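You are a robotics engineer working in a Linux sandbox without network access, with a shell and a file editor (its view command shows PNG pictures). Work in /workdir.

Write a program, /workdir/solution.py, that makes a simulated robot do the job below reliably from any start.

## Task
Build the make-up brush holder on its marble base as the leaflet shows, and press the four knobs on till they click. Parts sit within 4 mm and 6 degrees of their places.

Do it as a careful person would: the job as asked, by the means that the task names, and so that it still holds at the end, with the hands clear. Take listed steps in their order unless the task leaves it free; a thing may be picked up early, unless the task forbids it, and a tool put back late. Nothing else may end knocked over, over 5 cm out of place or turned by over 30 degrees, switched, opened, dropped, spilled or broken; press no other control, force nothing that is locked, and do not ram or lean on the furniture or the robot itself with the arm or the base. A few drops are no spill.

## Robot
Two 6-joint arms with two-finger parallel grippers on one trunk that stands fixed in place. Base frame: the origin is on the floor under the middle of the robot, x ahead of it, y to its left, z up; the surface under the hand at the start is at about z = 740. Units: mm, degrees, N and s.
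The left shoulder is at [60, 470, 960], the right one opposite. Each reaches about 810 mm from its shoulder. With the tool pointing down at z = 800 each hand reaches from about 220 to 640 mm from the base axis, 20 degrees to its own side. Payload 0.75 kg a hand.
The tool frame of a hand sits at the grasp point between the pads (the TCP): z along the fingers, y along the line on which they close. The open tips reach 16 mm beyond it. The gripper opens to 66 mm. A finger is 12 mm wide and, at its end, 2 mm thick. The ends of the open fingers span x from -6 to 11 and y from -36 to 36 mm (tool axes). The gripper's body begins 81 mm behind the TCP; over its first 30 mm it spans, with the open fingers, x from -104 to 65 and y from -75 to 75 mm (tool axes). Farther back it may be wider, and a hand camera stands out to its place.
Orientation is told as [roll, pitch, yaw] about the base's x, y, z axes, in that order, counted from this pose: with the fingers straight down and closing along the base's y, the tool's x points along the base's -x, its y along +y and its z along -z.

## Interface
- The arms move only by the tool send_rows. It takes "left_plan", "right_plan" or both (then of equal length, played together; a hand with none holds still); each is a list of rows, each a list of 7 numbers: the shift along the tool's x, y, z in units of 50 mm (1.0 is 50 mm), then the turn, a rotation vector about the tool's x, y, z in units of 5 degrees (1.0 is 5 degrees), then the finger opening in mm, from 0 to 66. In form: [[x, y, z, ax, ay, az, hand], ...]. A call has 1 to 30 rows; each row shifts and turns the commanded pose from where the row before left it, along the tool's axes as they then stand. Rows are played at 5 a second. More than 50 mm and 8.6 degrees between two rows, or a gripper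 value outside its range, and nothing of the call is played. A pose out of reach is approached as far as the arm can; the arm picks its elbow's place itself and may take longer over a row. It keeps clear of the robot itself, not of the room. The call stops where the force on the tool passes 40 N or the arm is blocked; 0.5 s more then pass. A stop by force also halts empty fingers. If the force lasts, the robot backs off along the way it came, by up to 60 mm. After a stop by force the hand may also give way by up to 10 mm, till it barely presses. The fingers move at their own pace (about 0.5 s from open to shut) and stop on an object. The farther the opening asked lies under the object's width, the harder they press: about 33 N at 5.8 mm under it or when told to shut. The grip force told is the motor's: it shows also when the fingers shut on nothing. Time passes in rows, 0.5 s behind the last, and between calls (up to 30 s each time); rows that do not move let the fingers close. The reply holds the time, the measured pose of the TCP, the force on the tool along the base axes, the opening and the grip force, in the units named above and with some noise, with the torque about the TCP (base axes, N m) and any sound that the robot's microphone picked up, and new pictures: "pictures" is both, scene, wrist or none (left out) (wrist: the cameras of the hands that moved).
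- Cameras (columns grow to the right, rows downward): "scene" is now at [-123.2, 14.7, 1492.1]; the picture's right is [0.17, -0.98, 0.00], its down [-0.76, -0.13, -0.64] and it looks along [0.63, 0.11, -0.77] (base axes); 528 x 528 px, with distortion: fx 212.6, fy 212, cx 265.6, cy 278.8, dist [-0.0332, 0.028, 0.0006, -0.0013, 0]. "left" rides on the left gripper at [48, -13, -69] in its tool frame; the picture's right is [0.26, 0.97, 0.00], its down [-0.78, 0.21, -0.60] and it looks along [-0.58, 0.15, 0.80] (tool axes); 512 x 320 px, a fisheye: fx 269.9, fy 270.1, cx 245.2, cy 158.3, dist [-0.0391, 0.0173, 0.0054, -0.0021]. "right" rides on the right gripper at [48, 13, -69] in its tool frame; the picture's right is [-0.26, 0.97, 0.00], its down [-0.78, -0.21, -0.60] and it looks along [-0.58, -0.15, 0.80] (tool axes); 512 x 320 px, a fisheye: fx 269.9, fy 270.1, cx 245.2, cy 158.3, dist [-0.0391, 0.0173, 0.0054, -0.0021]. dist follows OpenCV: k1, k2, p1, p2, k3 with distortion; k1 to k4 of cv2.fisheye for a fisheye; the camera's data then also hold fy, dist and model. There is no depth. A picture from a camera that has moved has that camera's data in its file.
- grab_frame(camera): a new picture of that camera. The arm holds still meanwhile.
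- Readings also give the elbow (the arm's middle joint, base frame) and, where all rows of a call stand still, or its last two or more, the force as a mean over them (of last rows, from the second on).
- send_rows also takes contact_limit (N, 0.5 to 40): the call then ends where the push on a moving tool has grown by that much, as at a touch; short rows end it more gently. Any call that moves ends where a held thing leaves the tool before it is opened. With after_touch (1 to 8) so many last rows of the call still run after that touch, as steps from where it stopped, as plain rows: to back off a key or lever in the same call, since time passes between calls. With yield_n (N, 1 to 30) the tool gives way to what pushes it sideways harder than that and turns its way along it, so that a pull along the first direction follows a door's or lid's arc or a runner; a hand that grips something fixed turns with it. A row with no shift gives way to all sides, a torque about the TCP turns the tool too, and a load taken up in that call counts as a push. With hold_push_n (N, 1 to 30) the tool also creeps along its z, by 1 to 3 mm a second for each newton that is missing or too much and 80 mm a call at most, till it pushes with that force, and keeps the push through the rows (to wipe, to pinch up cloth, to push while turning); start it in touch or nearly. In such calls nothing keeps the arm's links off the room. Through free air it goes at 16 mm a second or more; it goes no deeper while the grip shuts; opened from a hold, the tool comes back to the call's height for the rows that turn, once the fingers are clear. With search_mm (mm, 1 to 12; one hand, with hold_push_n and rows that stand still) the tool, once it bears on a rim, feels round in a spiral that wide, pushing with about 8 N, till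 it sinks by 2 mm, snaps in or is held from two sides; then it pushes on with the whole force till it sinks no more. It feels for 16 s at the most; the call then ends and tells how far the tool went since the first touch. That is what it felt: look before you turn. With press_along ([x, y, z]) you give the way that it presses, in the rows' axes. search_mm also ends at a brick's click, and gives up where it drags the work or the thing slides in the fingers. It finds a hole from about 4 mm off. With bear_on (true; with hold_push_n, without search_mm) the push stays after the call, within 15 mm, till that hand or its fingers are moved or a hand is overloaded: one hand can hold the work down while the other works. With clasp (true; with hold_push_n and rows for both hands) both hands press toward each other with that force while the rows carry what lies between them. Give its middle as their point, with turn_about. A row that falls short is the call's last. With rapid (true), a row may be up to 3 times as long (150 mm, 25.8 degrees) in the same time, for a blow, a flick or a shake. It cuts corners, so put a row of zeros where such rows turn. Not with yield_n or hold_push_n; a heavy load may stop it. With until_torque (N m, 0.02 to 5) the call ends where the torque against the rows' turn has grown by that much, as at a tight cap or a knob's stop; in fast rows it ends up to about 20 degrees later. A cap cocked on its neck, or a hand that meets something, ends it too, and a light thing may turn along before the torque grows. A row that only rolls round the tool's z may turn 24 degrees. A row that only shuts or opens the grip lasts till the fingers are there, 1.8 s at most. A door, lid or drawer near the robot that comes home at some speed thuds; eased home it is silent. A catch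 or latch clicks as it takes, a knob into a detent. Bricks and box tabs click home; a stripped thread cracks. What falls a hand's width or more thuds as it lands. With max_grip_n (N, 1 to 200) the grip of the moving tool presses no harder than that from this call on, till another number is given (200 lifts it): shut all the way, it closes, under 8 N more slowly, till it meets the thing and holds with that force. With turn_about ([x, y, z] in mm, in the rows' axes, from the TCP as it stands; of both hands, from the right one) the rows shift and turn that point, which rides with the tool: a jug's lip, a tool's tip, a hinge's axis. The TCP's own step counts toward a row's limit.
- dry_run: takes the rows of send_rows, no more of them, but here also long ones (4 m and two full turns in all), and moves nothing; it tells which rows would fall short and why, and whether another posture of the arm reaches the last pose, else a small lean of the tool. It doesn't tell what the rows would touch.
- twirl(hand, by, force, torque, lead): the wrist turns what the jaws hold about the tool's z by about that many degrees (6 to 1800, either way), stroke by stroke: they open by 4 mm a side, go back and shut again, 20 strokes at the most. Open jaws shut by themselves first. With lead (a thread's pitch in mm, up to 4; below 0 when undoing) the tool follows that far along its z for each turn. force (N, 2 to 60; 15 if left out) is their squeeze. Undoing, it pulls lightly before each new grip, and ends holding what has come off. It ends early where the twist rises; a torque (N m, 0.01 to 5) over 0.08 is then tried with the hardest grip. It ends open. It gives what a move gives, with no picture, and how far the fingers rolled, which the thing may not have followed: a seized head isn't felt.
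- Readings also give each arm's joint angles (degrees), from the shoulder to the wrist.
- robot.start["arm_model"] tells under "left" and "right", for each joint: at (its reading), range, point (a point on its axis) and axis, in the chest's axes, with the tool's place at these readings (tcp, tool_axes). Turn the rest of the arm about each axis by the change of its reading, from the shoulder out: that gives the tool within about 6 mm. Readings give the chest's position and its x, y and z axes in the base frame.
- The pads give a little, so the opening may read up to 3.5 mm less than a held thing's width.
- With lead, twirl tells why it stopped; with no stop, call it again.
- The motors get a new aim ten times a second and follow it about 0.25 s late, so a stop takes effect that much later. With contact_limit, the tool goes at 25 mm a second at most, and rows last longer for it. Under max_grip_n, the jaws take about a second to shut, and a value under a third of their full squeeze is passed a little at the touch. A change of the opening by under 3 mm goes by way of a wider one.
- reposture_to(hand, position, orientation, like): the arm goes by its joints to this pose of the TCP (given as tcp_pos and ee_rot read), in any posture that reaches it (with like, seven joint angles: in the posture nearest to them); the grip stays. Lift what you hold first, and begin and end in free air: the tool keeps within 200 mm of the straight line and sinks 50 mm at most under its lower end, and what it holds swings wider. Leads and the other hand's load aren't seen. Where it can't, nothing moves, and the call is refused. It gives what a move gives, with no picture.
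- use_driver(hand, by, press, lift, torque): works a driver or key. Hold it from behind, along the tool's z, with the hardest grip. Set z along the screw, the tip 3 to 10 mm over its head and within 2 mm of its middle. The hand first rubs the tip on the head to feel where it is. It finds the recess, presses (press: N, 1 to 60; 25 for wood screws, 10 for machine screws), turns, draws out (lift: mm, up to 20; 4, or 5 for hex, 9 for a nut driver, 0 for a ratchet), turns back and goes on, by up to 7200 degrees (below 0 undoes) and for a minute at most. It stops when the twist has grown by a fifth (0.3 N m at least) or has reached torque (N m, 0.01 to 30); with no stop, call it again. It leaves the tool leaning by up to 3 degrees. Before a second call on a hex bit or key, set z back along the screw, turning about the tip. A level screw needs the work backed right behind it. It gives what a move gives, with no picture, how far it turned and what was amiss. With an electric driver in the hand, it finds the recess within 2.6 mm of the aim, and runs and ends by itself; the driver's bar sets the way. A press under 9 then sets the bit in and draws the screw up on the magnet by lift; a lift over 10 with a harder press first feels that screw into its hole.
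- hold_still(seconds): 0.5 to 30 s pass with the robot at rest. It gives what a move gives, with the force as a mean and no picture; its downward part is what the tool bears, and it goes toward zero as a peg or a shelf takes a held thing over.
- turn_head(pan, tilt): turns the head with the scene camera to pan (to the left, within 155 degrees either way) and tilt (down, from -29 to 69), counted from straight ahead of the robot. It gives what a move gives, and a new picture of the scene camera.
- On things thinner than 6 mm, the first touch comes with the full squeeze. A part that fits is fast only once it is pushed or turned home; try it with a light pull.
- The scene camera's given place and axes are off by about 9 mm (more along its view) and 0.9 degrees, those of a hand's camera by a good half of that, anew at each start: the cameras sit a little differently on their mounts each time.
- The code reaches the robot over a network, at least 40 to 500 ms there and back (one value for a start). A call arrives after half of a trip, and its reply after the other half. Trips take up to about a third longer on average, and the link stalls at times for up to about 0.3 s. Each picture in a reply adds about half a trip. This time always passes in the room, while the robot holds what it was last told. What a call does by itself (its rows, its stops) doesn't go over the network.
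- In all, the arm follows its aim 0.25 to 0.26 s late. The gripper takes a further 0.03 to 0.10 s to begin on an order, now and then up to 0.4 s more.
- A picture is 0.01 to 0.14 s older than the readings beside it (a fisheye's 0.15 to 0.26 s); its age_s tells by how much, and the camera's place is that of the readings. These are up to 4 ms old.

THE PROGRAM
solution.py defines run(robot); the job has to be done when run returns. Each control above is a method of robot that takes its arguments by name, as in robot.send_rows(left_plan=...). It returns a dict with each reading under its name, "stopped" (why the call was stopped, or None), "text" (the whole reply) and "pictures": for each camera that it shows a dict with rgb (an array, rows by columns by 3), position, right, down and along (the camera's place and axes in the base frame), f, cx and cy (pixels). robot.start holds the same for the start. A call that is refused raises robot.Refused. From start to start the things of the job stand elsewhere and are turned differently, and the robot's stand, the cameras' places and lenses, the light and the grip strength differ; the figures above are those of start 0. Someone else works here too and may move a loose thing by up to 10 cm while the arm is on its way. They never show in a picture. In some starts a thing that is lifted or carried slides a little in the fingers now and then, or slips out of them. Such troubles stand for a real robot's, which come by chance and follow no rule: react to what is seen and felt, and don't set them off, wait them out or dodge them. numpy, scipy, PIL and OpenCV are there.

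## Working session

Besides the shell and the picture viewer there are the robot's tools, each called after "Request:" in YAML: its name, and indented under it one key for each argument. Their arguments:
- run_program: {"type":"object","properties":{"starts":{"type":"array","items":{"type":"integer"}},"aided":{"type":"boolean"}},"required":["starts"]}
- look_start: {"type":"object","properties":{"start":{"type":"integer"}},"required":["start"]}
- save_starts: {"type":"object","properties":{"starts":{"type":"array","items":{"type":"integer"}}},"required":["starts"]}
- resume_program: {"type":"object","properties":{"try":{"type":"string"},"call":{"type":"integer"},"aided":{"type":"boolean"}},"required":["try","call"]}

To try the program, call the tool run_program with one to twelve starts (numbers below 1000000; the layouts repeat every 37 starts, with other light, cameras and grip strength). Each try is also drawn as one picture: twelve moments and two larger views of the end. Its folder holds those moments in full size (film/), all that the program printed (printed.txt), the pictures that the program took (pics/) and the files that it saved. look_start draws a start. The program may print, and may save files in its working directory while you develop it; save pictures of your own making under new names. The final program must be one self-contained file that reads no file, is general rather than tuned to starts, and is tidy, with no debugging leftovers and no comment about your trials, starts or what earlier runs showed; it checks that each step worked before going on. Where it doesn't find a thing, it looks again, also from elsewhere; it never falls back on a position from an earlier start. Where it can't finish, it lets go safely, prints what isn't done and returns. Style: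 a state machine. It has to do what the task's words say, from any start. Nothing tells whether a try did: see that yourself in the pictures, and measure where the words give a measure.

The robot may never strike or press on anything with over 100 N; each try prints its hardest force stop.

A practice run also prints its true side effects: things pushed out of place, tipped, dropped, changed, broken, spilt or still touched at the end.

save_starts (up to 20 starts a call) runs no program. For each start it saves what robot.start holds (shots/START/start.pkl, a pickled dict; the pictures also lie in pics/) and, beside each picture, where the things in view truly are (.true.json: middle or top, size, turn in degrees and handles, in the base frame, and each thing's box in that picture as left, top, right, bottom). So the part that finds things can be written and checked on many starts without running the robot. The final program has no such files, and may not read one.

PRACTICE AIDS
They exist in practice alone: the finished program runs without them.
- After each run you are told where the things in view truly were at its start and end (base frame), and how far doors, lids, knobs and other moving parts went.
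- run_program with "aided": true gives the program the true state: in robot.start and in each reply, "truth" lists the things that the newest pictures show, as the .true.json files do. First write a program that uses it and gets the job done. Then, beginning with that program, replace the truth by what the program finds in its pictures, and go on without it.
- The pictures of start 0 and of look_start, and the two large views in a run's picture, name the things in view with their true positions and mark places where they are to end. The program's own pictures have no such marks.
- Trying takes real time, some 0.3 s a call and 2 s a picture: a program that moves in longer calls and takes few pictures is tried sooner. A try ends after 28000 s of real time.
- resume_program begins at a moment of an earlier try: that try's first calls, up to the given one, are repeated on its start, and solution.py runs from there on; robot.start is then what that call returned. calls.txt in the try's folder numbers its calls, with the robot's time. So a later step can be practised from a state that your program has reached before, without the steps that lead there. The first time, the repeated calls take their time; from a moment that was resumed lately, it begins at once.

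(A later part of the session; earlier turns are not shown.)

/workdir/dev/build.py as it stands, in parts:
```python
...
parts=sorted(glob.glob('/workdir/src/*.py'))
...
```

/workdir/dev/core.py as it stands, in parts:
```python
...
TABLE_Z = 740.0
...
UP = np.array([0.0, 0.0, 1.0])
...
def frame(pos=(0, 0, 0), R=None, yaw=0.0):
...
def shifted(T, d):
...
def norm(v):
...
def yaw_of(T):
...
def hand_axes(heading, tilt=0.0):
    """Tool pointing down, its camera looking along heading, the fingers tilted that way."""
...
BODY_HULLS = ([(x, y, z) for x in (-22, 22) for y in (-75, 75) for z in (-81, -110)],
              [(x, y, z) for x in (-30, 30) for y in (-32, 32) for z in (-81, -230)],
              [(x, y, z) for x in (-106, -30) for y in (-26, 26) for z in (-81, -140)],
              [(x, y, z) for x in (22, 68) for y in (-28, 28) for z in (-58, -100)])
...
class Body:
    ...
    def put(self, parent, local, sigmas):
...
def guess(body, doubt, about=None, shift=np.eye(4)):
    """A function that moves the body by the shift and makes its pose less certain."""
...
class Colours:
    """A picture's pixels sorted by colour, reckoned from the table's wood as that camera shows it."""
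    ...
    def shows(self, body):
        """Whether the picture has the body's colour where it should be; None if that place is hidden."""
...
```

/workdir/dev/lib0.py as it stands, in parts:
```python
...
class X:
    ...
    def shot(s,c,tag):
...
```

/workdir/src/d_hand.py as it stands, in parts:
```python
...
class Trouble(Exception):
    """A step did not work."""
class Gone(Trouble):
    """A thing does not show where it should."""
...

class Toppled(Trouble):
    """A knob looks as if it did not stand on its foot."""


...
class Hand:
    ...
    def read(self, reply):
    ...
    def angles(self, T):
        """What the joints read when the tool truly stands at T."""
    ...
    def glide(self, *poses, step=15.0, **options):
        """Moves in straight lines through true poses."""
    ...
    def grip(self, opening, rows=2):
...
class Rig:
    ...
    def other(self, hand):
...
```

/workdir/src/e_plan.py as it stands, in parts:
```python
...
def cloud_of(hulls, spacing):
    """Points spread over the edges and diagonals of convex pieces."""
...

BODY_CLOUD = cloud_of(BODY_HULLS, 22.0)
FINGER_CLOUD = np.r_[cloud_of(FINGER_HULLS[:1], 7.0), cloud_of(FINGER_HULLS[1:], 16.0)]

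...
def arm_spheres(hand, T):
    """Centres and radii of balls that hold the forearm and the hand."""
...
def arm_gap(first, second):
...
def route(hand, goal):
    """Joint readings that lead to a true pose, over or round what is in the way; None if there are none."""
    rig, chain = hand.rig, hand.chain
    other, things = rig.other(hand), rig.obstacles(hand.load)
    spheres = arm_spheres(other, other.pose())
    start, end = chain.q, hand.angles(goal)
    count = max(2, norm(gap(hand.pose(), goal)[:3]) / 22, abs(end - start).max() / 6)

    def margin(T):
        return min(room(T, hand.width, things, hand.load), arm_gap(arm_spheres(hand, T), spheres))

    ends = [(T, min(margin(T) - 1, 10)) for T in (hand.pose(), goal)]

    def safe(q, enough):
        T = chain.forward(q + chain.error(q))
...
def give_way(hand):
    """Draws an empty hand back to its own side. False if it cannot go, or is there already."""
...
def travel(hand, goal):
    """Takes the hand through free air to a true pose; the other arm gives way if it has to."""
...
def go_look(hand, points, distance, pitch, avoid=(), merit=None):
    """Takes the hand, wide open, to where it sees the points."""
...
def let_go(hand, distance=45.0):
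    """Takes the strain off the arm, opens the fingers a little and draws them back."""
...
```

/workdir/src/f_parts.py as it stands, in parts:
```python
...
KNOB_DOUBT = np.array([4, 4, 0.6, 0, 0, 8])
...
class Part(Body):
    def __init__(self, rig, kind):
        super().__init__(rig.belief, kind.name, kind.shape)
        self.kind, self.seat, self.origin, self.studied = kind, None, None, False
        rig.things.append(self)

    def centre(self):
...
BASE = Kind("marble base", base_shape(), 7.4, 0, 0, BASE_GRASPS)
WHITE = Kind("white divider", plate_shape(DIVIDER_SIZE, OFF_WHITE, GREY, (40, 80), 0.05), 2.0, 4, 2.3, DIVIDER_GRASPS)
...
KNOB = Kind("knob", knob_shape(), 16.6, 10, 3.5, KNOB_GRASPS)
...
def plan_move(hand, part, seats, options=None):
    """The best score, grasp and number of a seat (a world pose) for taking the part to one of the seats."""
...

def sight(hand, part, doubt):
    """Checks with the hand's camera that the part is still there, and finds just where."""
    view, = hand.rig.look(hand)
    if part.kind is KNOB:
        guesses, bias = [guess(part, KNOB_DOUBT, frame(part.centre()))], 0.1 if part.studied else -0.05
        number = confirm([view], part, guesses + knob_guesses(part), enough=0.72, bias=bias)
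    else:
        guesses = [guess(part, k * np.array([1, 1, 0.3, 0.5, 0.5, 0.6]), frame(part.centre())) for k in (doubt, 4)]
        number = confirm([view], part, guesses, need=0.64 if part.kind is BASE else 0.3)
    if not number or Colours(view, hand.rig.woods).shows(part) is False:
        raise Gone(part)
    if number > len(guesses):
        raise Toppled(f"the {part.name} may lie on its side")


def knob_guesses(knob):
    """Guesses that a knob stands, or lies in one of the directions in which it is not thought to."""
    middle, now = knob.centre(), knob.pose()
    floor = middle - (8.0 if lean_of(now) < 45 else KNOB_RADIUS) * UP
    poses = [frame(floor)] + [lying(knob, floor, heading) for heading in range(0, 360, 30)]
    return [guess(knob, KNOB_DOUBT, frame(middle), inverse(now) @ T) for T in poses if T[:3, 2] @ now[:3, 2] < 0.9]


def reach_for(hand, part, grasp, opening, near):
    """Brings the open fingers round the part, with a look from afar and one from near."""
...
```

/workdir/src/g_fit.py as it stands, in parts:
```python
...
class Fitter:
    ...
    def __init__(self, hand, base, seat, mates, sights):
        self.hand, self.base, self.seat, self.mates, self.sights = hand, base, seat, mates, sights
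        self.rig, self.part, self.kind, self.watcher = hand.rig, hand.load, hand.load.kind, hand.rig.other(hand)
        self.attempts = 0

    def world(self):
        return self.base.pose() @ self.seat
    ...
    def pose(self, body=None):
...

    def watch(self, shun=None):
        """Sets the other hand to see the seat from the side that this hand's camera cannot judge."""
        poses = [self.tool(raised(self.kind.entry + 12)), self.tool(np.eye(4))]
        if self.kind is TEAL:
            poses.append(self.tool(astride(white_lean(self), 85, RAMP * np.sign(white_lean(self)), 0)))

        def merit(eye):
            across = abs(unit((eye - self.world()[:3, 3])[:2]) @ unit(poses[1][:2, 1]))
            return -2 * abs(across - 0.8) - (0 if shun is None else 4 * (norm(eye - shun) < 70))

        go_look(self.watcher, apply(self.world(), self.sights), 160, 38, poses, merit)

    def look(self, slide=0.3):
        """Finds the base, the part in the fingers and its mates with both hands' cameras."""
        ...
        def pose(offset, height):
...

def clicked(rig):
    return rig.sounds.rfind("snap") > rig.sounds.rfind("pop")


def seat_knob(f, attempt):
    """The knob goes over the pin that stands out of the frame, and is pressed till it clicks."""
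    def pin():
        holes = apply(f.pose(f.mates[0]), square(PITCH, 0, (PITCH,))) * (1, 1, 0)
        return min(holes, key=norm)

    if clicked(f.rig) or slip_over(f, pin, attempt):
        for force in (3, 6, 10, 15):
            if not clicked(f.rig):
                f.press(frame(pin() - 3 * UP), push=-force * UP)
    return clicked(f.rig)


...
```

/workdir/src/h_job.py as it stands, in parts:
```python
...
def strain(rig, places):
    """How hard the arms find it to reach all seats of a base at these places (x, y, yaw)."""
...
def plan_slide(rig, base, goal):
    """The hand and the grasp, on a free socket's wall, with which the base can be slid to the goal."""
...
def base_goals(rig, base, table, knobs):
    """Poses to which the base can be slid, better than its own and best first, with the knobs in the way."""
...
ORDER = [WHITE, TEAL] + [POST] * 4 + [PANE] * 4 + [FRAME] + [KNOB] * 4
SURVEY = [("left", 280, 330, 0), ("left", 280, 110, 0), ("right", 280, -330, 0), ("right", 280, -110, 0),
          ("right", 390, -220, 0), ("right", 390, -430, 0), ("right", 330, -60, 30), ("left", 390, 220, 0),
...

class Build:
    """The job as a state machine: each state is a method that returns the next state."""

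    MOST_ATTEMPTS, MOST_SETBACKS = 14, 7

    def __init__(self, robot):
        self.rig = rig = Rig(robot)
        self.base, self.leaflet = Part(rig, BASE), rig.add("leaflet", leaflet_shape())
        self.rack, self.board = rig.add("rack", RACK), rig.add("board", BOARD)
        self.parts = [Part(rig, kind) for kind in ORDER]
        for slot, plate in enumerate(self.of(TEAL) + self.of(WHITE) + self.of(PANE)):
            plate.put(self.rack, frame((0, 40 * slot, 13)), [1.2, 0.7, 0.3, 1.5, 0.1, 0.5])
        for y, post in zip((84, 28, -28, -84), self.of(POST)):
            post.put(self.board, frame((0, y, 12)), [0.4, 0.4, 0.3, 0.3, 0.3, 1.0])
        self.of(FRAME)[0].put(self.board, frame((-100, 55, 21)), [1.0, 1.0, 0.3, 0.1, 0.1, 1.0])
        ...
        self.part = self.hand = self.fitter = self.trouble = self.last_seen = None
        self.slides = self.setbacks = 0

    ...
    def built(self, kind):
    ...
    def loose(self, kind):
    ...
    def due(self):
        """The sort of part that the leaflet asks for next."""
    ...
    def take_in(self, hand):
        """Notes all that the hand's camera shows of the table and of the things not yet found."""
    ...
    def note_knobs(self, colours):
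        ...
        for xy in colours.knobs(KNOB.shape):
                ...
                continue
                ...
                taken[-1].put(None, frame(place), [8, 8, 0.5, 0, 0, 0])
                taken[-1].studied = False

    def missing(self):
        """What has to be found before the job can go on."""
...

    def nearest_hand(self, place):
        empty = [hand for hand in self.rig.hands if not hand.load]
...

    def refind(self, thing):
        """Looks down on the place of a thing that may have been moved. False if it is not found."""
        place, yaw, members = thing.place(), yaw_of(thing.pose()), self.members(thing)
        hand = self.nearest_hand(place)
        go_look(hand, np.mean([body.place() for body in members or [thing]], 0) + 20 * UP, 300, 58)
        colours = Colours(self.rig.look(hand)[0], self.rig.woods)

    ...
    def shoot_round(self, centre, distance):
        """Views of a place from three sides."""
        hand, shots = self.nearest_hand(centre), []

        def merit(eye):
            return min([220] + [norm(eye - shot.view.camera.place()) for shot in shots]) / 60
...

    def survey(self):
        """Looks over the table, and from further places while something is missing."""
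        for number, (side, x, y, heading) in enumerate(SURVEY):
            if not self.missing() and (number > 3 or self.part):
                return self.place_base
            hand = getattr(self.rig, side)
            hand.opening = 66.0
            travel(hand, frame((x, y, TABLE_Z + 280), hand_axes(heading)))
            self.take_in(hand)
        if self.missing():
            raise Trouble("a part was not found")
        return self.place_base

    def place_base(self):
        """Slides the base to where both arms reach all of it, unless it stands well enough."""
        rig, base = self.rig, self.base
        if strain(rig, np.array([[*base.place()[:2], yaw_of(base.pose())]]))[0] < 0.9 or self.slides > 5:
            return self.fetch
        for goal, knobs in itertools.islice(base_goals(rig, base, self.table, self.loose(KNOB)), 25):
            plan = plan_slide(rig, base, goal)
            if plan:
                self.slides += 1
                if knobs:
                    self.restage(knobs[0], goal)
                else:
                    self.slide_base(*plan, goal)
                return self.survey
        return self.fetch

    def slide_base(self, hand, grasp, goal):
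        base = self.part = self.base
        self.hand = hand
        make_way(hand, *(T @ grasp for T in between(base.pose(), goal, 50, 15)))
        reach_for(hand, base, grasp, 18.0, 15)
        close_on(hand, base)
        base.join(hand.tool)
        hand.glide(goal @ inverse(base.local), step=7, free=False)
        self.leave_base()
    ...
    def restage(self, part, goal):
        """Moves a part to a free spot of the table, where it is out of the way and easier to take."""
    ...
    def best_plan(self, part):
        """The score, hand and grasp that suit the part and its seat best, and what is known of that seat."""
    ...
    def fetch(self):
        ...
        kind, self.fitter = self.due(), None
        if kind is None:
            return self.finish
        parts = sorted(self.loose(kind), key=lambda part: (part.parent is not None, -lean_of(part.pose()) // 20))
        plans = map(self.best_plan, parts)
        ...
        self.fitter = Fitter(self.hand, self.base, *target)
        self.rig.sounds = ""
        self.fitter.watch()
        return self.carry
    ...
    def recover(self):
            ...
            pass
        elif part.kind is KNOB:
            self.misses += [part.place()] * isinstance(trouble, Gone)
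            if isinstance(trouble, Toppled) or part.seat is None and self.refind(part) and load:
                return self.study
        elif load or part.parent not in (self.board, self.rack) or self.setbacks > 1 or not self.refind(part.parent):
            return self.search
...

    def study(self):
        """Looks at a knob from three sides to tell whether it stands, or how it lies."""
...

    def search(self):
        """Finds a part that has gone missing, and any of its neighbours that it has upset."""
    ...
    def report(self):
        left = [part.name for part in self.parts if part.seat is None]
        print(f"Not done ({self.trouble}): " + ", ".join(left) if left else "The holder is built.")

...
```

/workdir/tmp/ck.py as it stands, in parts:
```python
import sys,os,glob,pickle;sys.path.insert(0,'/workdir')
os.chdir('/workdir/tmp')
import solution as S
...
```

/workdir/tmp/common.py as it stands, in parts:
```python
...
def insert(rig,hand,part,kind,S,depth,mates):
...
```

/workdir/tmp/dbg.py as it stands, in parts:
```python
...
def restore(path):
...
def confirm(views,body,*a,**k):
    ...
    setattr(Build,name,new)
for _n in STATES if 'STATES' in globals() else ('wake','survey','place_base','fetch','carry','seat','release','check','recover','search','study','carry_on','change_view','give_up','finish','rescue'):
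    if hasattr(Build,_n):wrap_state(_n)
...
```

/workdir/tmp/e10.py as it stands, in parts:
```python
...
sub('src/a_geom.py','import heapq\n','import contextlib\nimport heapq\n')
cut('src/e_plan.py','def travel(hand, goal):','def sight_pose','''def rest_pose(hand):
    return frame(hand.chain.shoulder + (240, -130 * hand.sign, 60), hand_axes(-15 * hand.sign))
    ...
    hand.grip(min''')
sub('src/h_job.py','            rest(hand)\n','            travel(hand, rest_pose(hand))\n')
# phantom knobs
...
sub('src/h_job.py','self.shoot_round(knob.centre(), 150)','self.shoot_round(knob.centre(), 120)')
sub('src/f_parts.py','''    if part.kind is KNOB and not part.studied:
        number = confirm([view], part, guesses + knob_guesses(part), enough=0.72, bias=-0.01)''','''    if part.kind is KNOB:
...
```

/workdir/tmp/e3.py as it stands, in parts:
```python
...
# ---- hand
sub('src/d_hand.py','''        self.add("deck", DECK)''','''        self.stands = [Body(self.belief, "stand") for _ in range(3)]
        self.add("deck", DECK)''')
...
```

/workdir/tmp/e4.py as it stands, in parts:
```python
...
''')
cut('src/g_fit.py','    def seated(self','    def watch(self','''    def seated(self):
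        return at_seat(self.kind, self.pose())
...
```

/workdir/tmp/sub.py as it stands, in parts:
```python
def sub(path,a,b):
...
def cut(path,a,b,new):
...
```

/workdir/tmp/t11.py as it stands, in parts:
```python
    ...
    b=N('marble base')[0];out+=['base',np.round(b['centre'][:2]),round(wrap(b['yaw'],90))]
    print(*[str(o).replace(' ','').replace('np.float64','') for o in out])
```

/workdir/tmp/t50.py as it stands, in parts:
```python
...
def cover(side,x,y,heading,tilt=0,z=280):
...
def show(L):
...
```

```bash
cd /workdir && cp -r src /tmp/src_027b && cat tmp/sub.py && cat > tmp/e60.py <<'E'
import sys;sys.path.insert(0,'/workdir/tmp')
from sub import sub,cut
J,F,P,D,G='src/h_job.py','src/f_parts.py','src/e_plan.py','src/d_hand.py','src/g_fit.py'
# room for the gripper's body
sub(P,'''BODY_CLOUD = cloud_of(BODY_HULLS, 22.0)
''','''def skin_of(box, margin, spacing):
    """Points spread over the faces of a box that has been widened by a margin."""
    low, high = np.min(box, 0) - margin, np.max(box, 0) + margin
    grid = np.array(list(itertools.product(*(np.linspace(a, b, int((b - a) / spacing) + 2) for a, b in zip(low, high)))))
    return grid[((grid == low) | (grid == high)).any(1)]


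BODY_CLOUD = np.concatenate([skin_of(box, 7.0, 18.0) for box in BODY_HULLS])
''')
sub(P,'''    start, end = chain.q, hand.angles(goal)
''','''    if arm_gap(arm_spheres(hand, goal), spheres) < 0:
        return None
    start, end = chain.q, hand.angles(goal)
''')
# knobs
sub(D,'''class Toppled(Trouble):
    """A knob looks as if it did not stand on its foot."""''','''class Unclear(Trouble):
    """A knob does not look as it should; it may lie on its side."""''')
sub(F,"self.kind, self.seat, self.origin, self.studied = kind, None, None, False","self.kind, self.seat, self.origin, self.studies = kind, None, None, 0")
cut(F,'def sight(hand, part, doubt):','def knob_guesses(knob):','''def sight(hand, part, doubt):
    """Checks with the hand's camera that the part is still there, and finds just where."""
    view, = hand.rig.look(hand)
    colours = Colours(view, hand.rig.woods)
    if part.kind is KNOB:
        return sight_knob(colours, part)
    guesses = [guess(part, k * np.array([1, 1, 0.3, 0.5, 0.5, 0.6]), frame(part.centre())) for k in (doubt, 4)]
    if not confirm([view], part, guesses, need=0.64 if part.kind is BASE else 0.3) or colours.shows(part) is False:
        raise Gone(part)


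def sight_knob(colours, knob):
    """One picture may cast doubt on how a knob rests, but the less so the more often it has been studied."""
    guesses = [guess(knob, KNOB_DOUBT, frame(knob.centre()))] + (knob_guesses(knob) if knob.studies < 2 else [])
    number = confirm([colours.view], knob, guesses, enough=0.72, bias=0.15 * knob.studies - 0.05)
    if not number:
        raise Gone(knob)
    if number > 1 or not knob.studies and colours.shows(knob) is False:
        raise Unclear("the knob may lie on its side")


''')
sub(G,'''        self.attempts = 0

''','''        self.attempts, self.heard_before = 0, len(self.rig.sounds)

''')
sub(G,'''    def watch(self, shun=None):''','''    def clicked(self):
        sounds = self.rig.sounds[self.heard_before:]
        return sounds.rfind("snap") > sounds.rfind("pop")

    def watch(self, shun=None):''')
sub(G,'''def clicked(rig):
    return rig.sounds.rfind("snap") > rig.sounds.rfind("pop")


''','')
s=open(G).read().replace('clicked(f.rig)','f.clicked()');open(G,'w').write(s)
sub(J,'''        self.rig.sounds = ""
''','')
cut(J,'SURVEY = [','\n\nclass Build:','''# Where the hands look from: x, y, heading and tilt.
SURVEY = [("left", 280, 330, 0, 0), ("left", 280, 110, 0, 0), ("right", 280, -330, 0, 0), ("right", 280, -110, 0, 0),
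          ("right", 290, -40, 0, -15), ("right", 420, -130, 50, 0), ("right", 430, -240, 0, 0),
          ("right", 390, -430, 20, 0), ("right", 280, -280, -20, -15), ("left", 280, 110, -10, -15),
          ("left", 420, 130, -50, 0), ("left", 430, 240, 0, 0), ("left", 390, 430, -20, 0)]
''')
sub(J,"                taken[-1].studied = False","                taken[-1].studies = 0")
sub(J,'''    def nearest_hand(self, place):''','''    def unclicked(self):
        """Whether a knob has been heard to leave its catch."""
        return self.rig.sounds.count("snap") - self.rig.sounds.count("pop") < len(self.built(KNOB))

    def nearest_hand(self, place):''')
sub(J,'''        hand, shots = self.nearest_hand(centre), []
''','''        hand, shots = self.nearest_hand(centre), []
        give_way(self.rig.other(hand))
''')
sub(J,'''        hand = self.nearest_hand(place)
        go_look(''','''        hand = self.nearest_hand(place)
        give_way(self.rig.other(hand))
        go_look(''')
cut(J,'    def survey(self):','    def slide_base(','''    def survey(self):
        """Looks over the table, from further places while something is missing, and from new ones after a setback."""
        aside = 30 * np.sin(2.4 * self.setbacks)
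        for number, (side, x, y, heading, tilt) in enumerate(SURVEY):
            if not self.missing() and (self.part or number > 3 and len(self.loose(KNOB)) == 4):
                break
            hand = getattr(self.rig, side)
            hand.opening = 66.0
            give_way(self.rig.other(hand))
            travel(hand, frame((x, y + aside, TABLE_Z + 280), hand_axes(heading + aside / 3, tilt)))
            self.take_in(hand)
        if self.missing():
            self.misses = []
            raise Trouble("a part was not found")
        return self.place_base if self.shifts < 7 else self.fetch

    def place_base(self):
        """Slides the base to where both arms reach all of it, unless it stands well enough, and clears its place."""
        rig, base = self.rig, self.base
        goal, plan = base.pose(), None
        knobs = [knob for knob in self.loose(KNOB) if norm((knob.place() - base.place())[:2]) < 118]
        if strain(rig, np.array([[*base.place()[:2], yaw_of(goal)]]))[0] > 0.9:
            for better, in_way in itertools.islice(base_goals(rig, base, self.table, self.loose(KNOB)), 25):
                plan = plan_slide(rig, base, better)
                if plan:
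                    goal, knobs = better, in_way
                    break
        if not plan and (not knobs or self.built(WHITE)):
            return self.fetch
        self.shifts += 1
        if knobs:
            self.restage(knobs[0], goal)
        else:
            self.slide_base(*plan, goal)
        return self.survey

''')
sub(J,"self.slides = self.setbacks = 0","self.shifts = self.setbacks = 0")
sub(J,'''        if kind is None:
            return self.finish
''','''        if self.unclicked():
            return self.press_again
        if kind is None:
            return self.finish
''')
sub(J,'''        elif part.kind is KNOB:
            self.misses += [part.place()] * isinstance(trouble, Gone)
            if isinstance(trouble, Toppled) or part.seat is None and self.refind(part) and load:
                return self.study
''','''        elif part.kind is KNOB:
            return self.study if isinstance(trouble, Unclear) else self.seek_knob(dropped=bool(load))
''')
cut(J,'    def study(self):','    def search(self):','''    def seek_knob(self, dropped):
        """Looks for a knob anew, unless it is on its pin. A place that has failed twice is passed over for a while."""
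        knob = self.part
        if knob.seat is not None and self.unclicked() and isinstance(self.trouble, Gone):
            knob.seat = None
            knob.put(None, frame((*knob.place()[:2], TABLE_Z)), np.zeros(6))
        if knob.seat is not None:
            return self.survey
        self.misses += [] if dropped else [knob.place()]
        return self.study if self.refind(knob) and dropped else self.survey

    def study(self):
        """Looks at a knob from three sides to tell whether it stands, or how it lies."""
        knob, place = self.part, self.part.place()
        shots = self.shoot_round(knob.centre(), 120)
        guesses = [guess(knob, KNOB_DOUBT, frame(knob.centre()))] + knob_guesses(knob)
        found = confirm([shot.view for shot in shots], knob, guesses, enough=1.0, bias=0.0)
        knob.placed, knob.studies = bool(found) and any(shot.shows(knob) for shot in shots), knob.studies + 1
        self.misses += [] if knob.placed else [place]
        return self.survey

    def press_again(self):
        """Takes hold of the seated knobs in turn and presses them, till the one that left its catch has clicked."""
        for knob in self.built(KNOB):
            plans = [(*plan_move(hand, knob, [knob.pose()]), hand) for hand in self.rig.hands]
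            _, grasp, _, hand = max(plans, key=lambda plan: plan[0])
            if self.unclicked() and grasp is not None:
                self.part, self.hand, knob.studies = knob, hand, 2
                reach_for(hand, knob, grasp, KNOB.opening, 28)
                hand.grip(0, 3)
                for force in (3, 8, 15):
                    if self.unclicked():
                        hand.glide(shifted(hand.pose(), -4 * UP), push=-force * UP, free=False)
                hand.opening = KNOB.opening
                let_go(hand)
        if self.unclicked():
            raise Trouble("a knob would not click")
        return self.survey

''')
sub(J,'''        print(f"Not done''','''        left += ["a knob's click"] * self.unclicked()
        print(f"Not done''')
E
python tmp/e60.py && sed -i "s/'study','carry_on'/'study','press_again','carry_on'/" tmp/dbg.py && python tmp/lint.py; python dev/build.py tmp/dbg.py; cd tmp; cat > t54.py <<'E'
from t50 import *
show(SURVEY);print(len(BODY_CLOUD),len(FINGER_CLOUD))
for a in (-30,30):print([round(cover(s,x,y+a,h+a/3,t)[1]) for s,x,y,h,t in SURVEY])
E
python t54.py
```

```text
def sub(path,a,b):
    path='/workdir/'+path;s=open(path).read();assert s.count(a)>=1,(path,a);open(path,'w').write(s.replace(a,b,1))
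def cut(path,a,b,new):
    path='/workdir/'+path;s=open(path).read();i=s.index(a);j=s.index(b,i) if b else len(s);open(path,'w').write(s[:i]+new+s[j:])
e_plan.py 16 121 grid = np.array(list(itertools.product(*(np.linspace(a, b, int((b - a) / spacing) + 2) for a, b in zip(low, high)))))
ck_0026.pkl place_base
('left', 280, 330, 0, 0) 339 39 500 | ('left', 280, 110, 0, 0) 467 34 280 | ('right', 280, -330, 0, 0) 401 38 500 | ('right', 280, -110, 0, 0) 504 33 280 | ('right', 290, -40, 0, -15) 533 14 211 | ('right', 420, -130, 50, 0) 455 22 312 | ('right', 430, -240, 0, 0) 365 32 430 | ('right', 390, -430, 20, 0) 316 38 608 | ('right', 280, -280, -20, -15) 410 30 462 | ('left', 280, 110, -10, -15) 483 21 276 | ('left', 420, 130, -50, 0) 481 22 312 | ('left', 430, 240, 0, 0) 337 33 430 | ('left', 390, 430, -20, 0) 276 39 608 | 
720 22333333333321112212222222222211122223333333332222
700 23333333333322222112333333333322222334443333332221
680 23333333333332323334433344444545322455555554333221
660 23344444444554444455566654444444655655555555554211
640 33444444456666443455566665554444555776555555555321
620 33344445666676443555566665555444566777665555554333
600 33344446666765534555556655555455467777766655544333
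580 33334555666665544455556655565556566777776665544433
560 33334455665665544455556666665555566777777665443333
540 22234445656655655555566666655555556667776653333333
520 32223445555556665567777766655554545666766543333333
500 33333333455545566667777777666544445666555444333344
480 33333332235445555567776677665554444655454444444444
460 33333332234344555565776675555554443554434444444444
440 33333333224333444554553544433344434565334444444443
420 33333333332443344555666334433333333555344444444443
400 33333334432333334677776634434433344454444444444433
380 55444333333444455577787666754444444454333444433322
360 44442224444455555578778889965554443454322223344433
340 44333333333455555566798999876655544544333333344444
320 43334445544444555566777898877766534444333333333443
300 33334445555555554567766877777765545554333344444223
280 33334444444333333345542133454555543443444444443222
260 33334433333333334333332243333345555443333444433222
240 33333333333333233333322223333333355543333333433222
220 32222222222211222222212222333333333443333333322222
       |    |    |    |    |    |    |    |    |    | 
666 197
[39, 32, 37, 35, 22, 28, 33, 38, 31, 16, 11, 31, 39]
[38, 36, 38, 31, -11, 11, 30, 38, 29, 26, 29, 34, 39]
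```

```bash
cd /workdir && python - <<'E'
import sys;sys.path.insert(0,'tmp')
from sub import sub
sub('src/e_plan.py','''    grid = np.array(list(itertools.product(*(np.linspace(a, b, int((b - a) / spacing) + 2) for a, b in zip(low, high)))))
''','''    ticks = [np.linspace(a, b, int((b - a) / spacing) + 2) for a, b in zip(low, high)]
    grid = np.array(list(itertools.product(*ticks)))
''')
sub('src/h_job.py','("right", 290, -40, 0, -15)','("right", 280, -70, 0, -12)')
E
python tmp/lint.py; python dev/build.py tmp/dbg.py; cd tmp; python t54.py | tail -n 9; cat > t55.py <<'E'
from ck import *
import io,contextlib,time
NEW=S.BODY_CLOUD;OLD=cloud_of(BODY_HULLS,22.0);tt=[0,0];cnt=0
runs=sorted(glob.glob('/workdir/runs/027_*'))[int(sys.argv[1])::2]
for run in runs:
    for f in sorted(glob.glob(run+'/ck_*.pkl')):
        b,name=S.restore(f)
        if name!='fetch' or b.due() is None:continue
        kind=b.due();parts=b.loose(kind);res=[]
        for i,c in enumerate((OLD,NEW)):
            S.BODY_CLOUD=c;t=time.time();pl=[b.best_plan(p) for p in (parts if kind is KNOB else parts[:1])];tt[i]+=time.time()-t
            res.append([round(p[0],1) for p in pl])
        cnt+=1
        if any(not (a==c or abs(a-c)<1.5) for a,c in zip(*res)):print(run[14:],f[-8:-4],kind.name,res,flush=True)
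print(cnt,tt)
E
(python t55.py 0 & python t55.py 1; wait) 2>&1 | sed 's/np.float64//g' | cut -c1-200
```

```text
300 33333445555555555677765877777765556554333334444323
280 33333444444333333345542133454555544443444444443322
260 33333433333333334333332243333345555443333444433322
240 33322333322222122333322223333333355543333333433322
220 32222222222211222222211112333333333443333333322322
       |    |    |    |    |    |    |    |    |    | 
666 197
[39, 32, 37, 35, 27, 28, 33, 38, 31, 16, 11, 31, 39]
[38, 36, 38, 31, 15, 11, 30, 38, 29, 26, 29, 34, 39]
027_start130 0122 post [[(6.1)], [(0.3)]]
027_start125 0434 knob [[(10.2), (6.7), (5.9), (3.3)], [(8.6), (6.7), (5.9), (2.3)]]
027_start125 0443 knob [[(10.2), (6.7), (5.9)], [(8.6), (6.7), (5.9)]]
027_start125 0472 knob [[(10.2), (10.0)], [(8.2), (10.0)]]
027_start130 0414 knob [[(2.6), (7.0), (5.6), (6.5)], [(2.3), (5.3), (5.6), (6.5)]]
027_start125 0478 knob [[(10.2), (10.0)], [(8.2), (10.0)]]
027_start125 0503 knob [[(10.1)], [(8.1)]]
027_start32 0141 post [[(8.8)], [(3.8)]]
027_start32 0452 knob [[(5.1)], [(-1.2)]]
027_start35 0448 knob [[(-0.9)], [(-4.2)]]
92 [39.576637506484985, 42.490339517593384]
027_start36 0419 knob [[(9.5), (6.5), (0.3)], [(6.5), (6.5), (-0.8)]]
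85 [49.423962354660034, 52.19372868537903]
```

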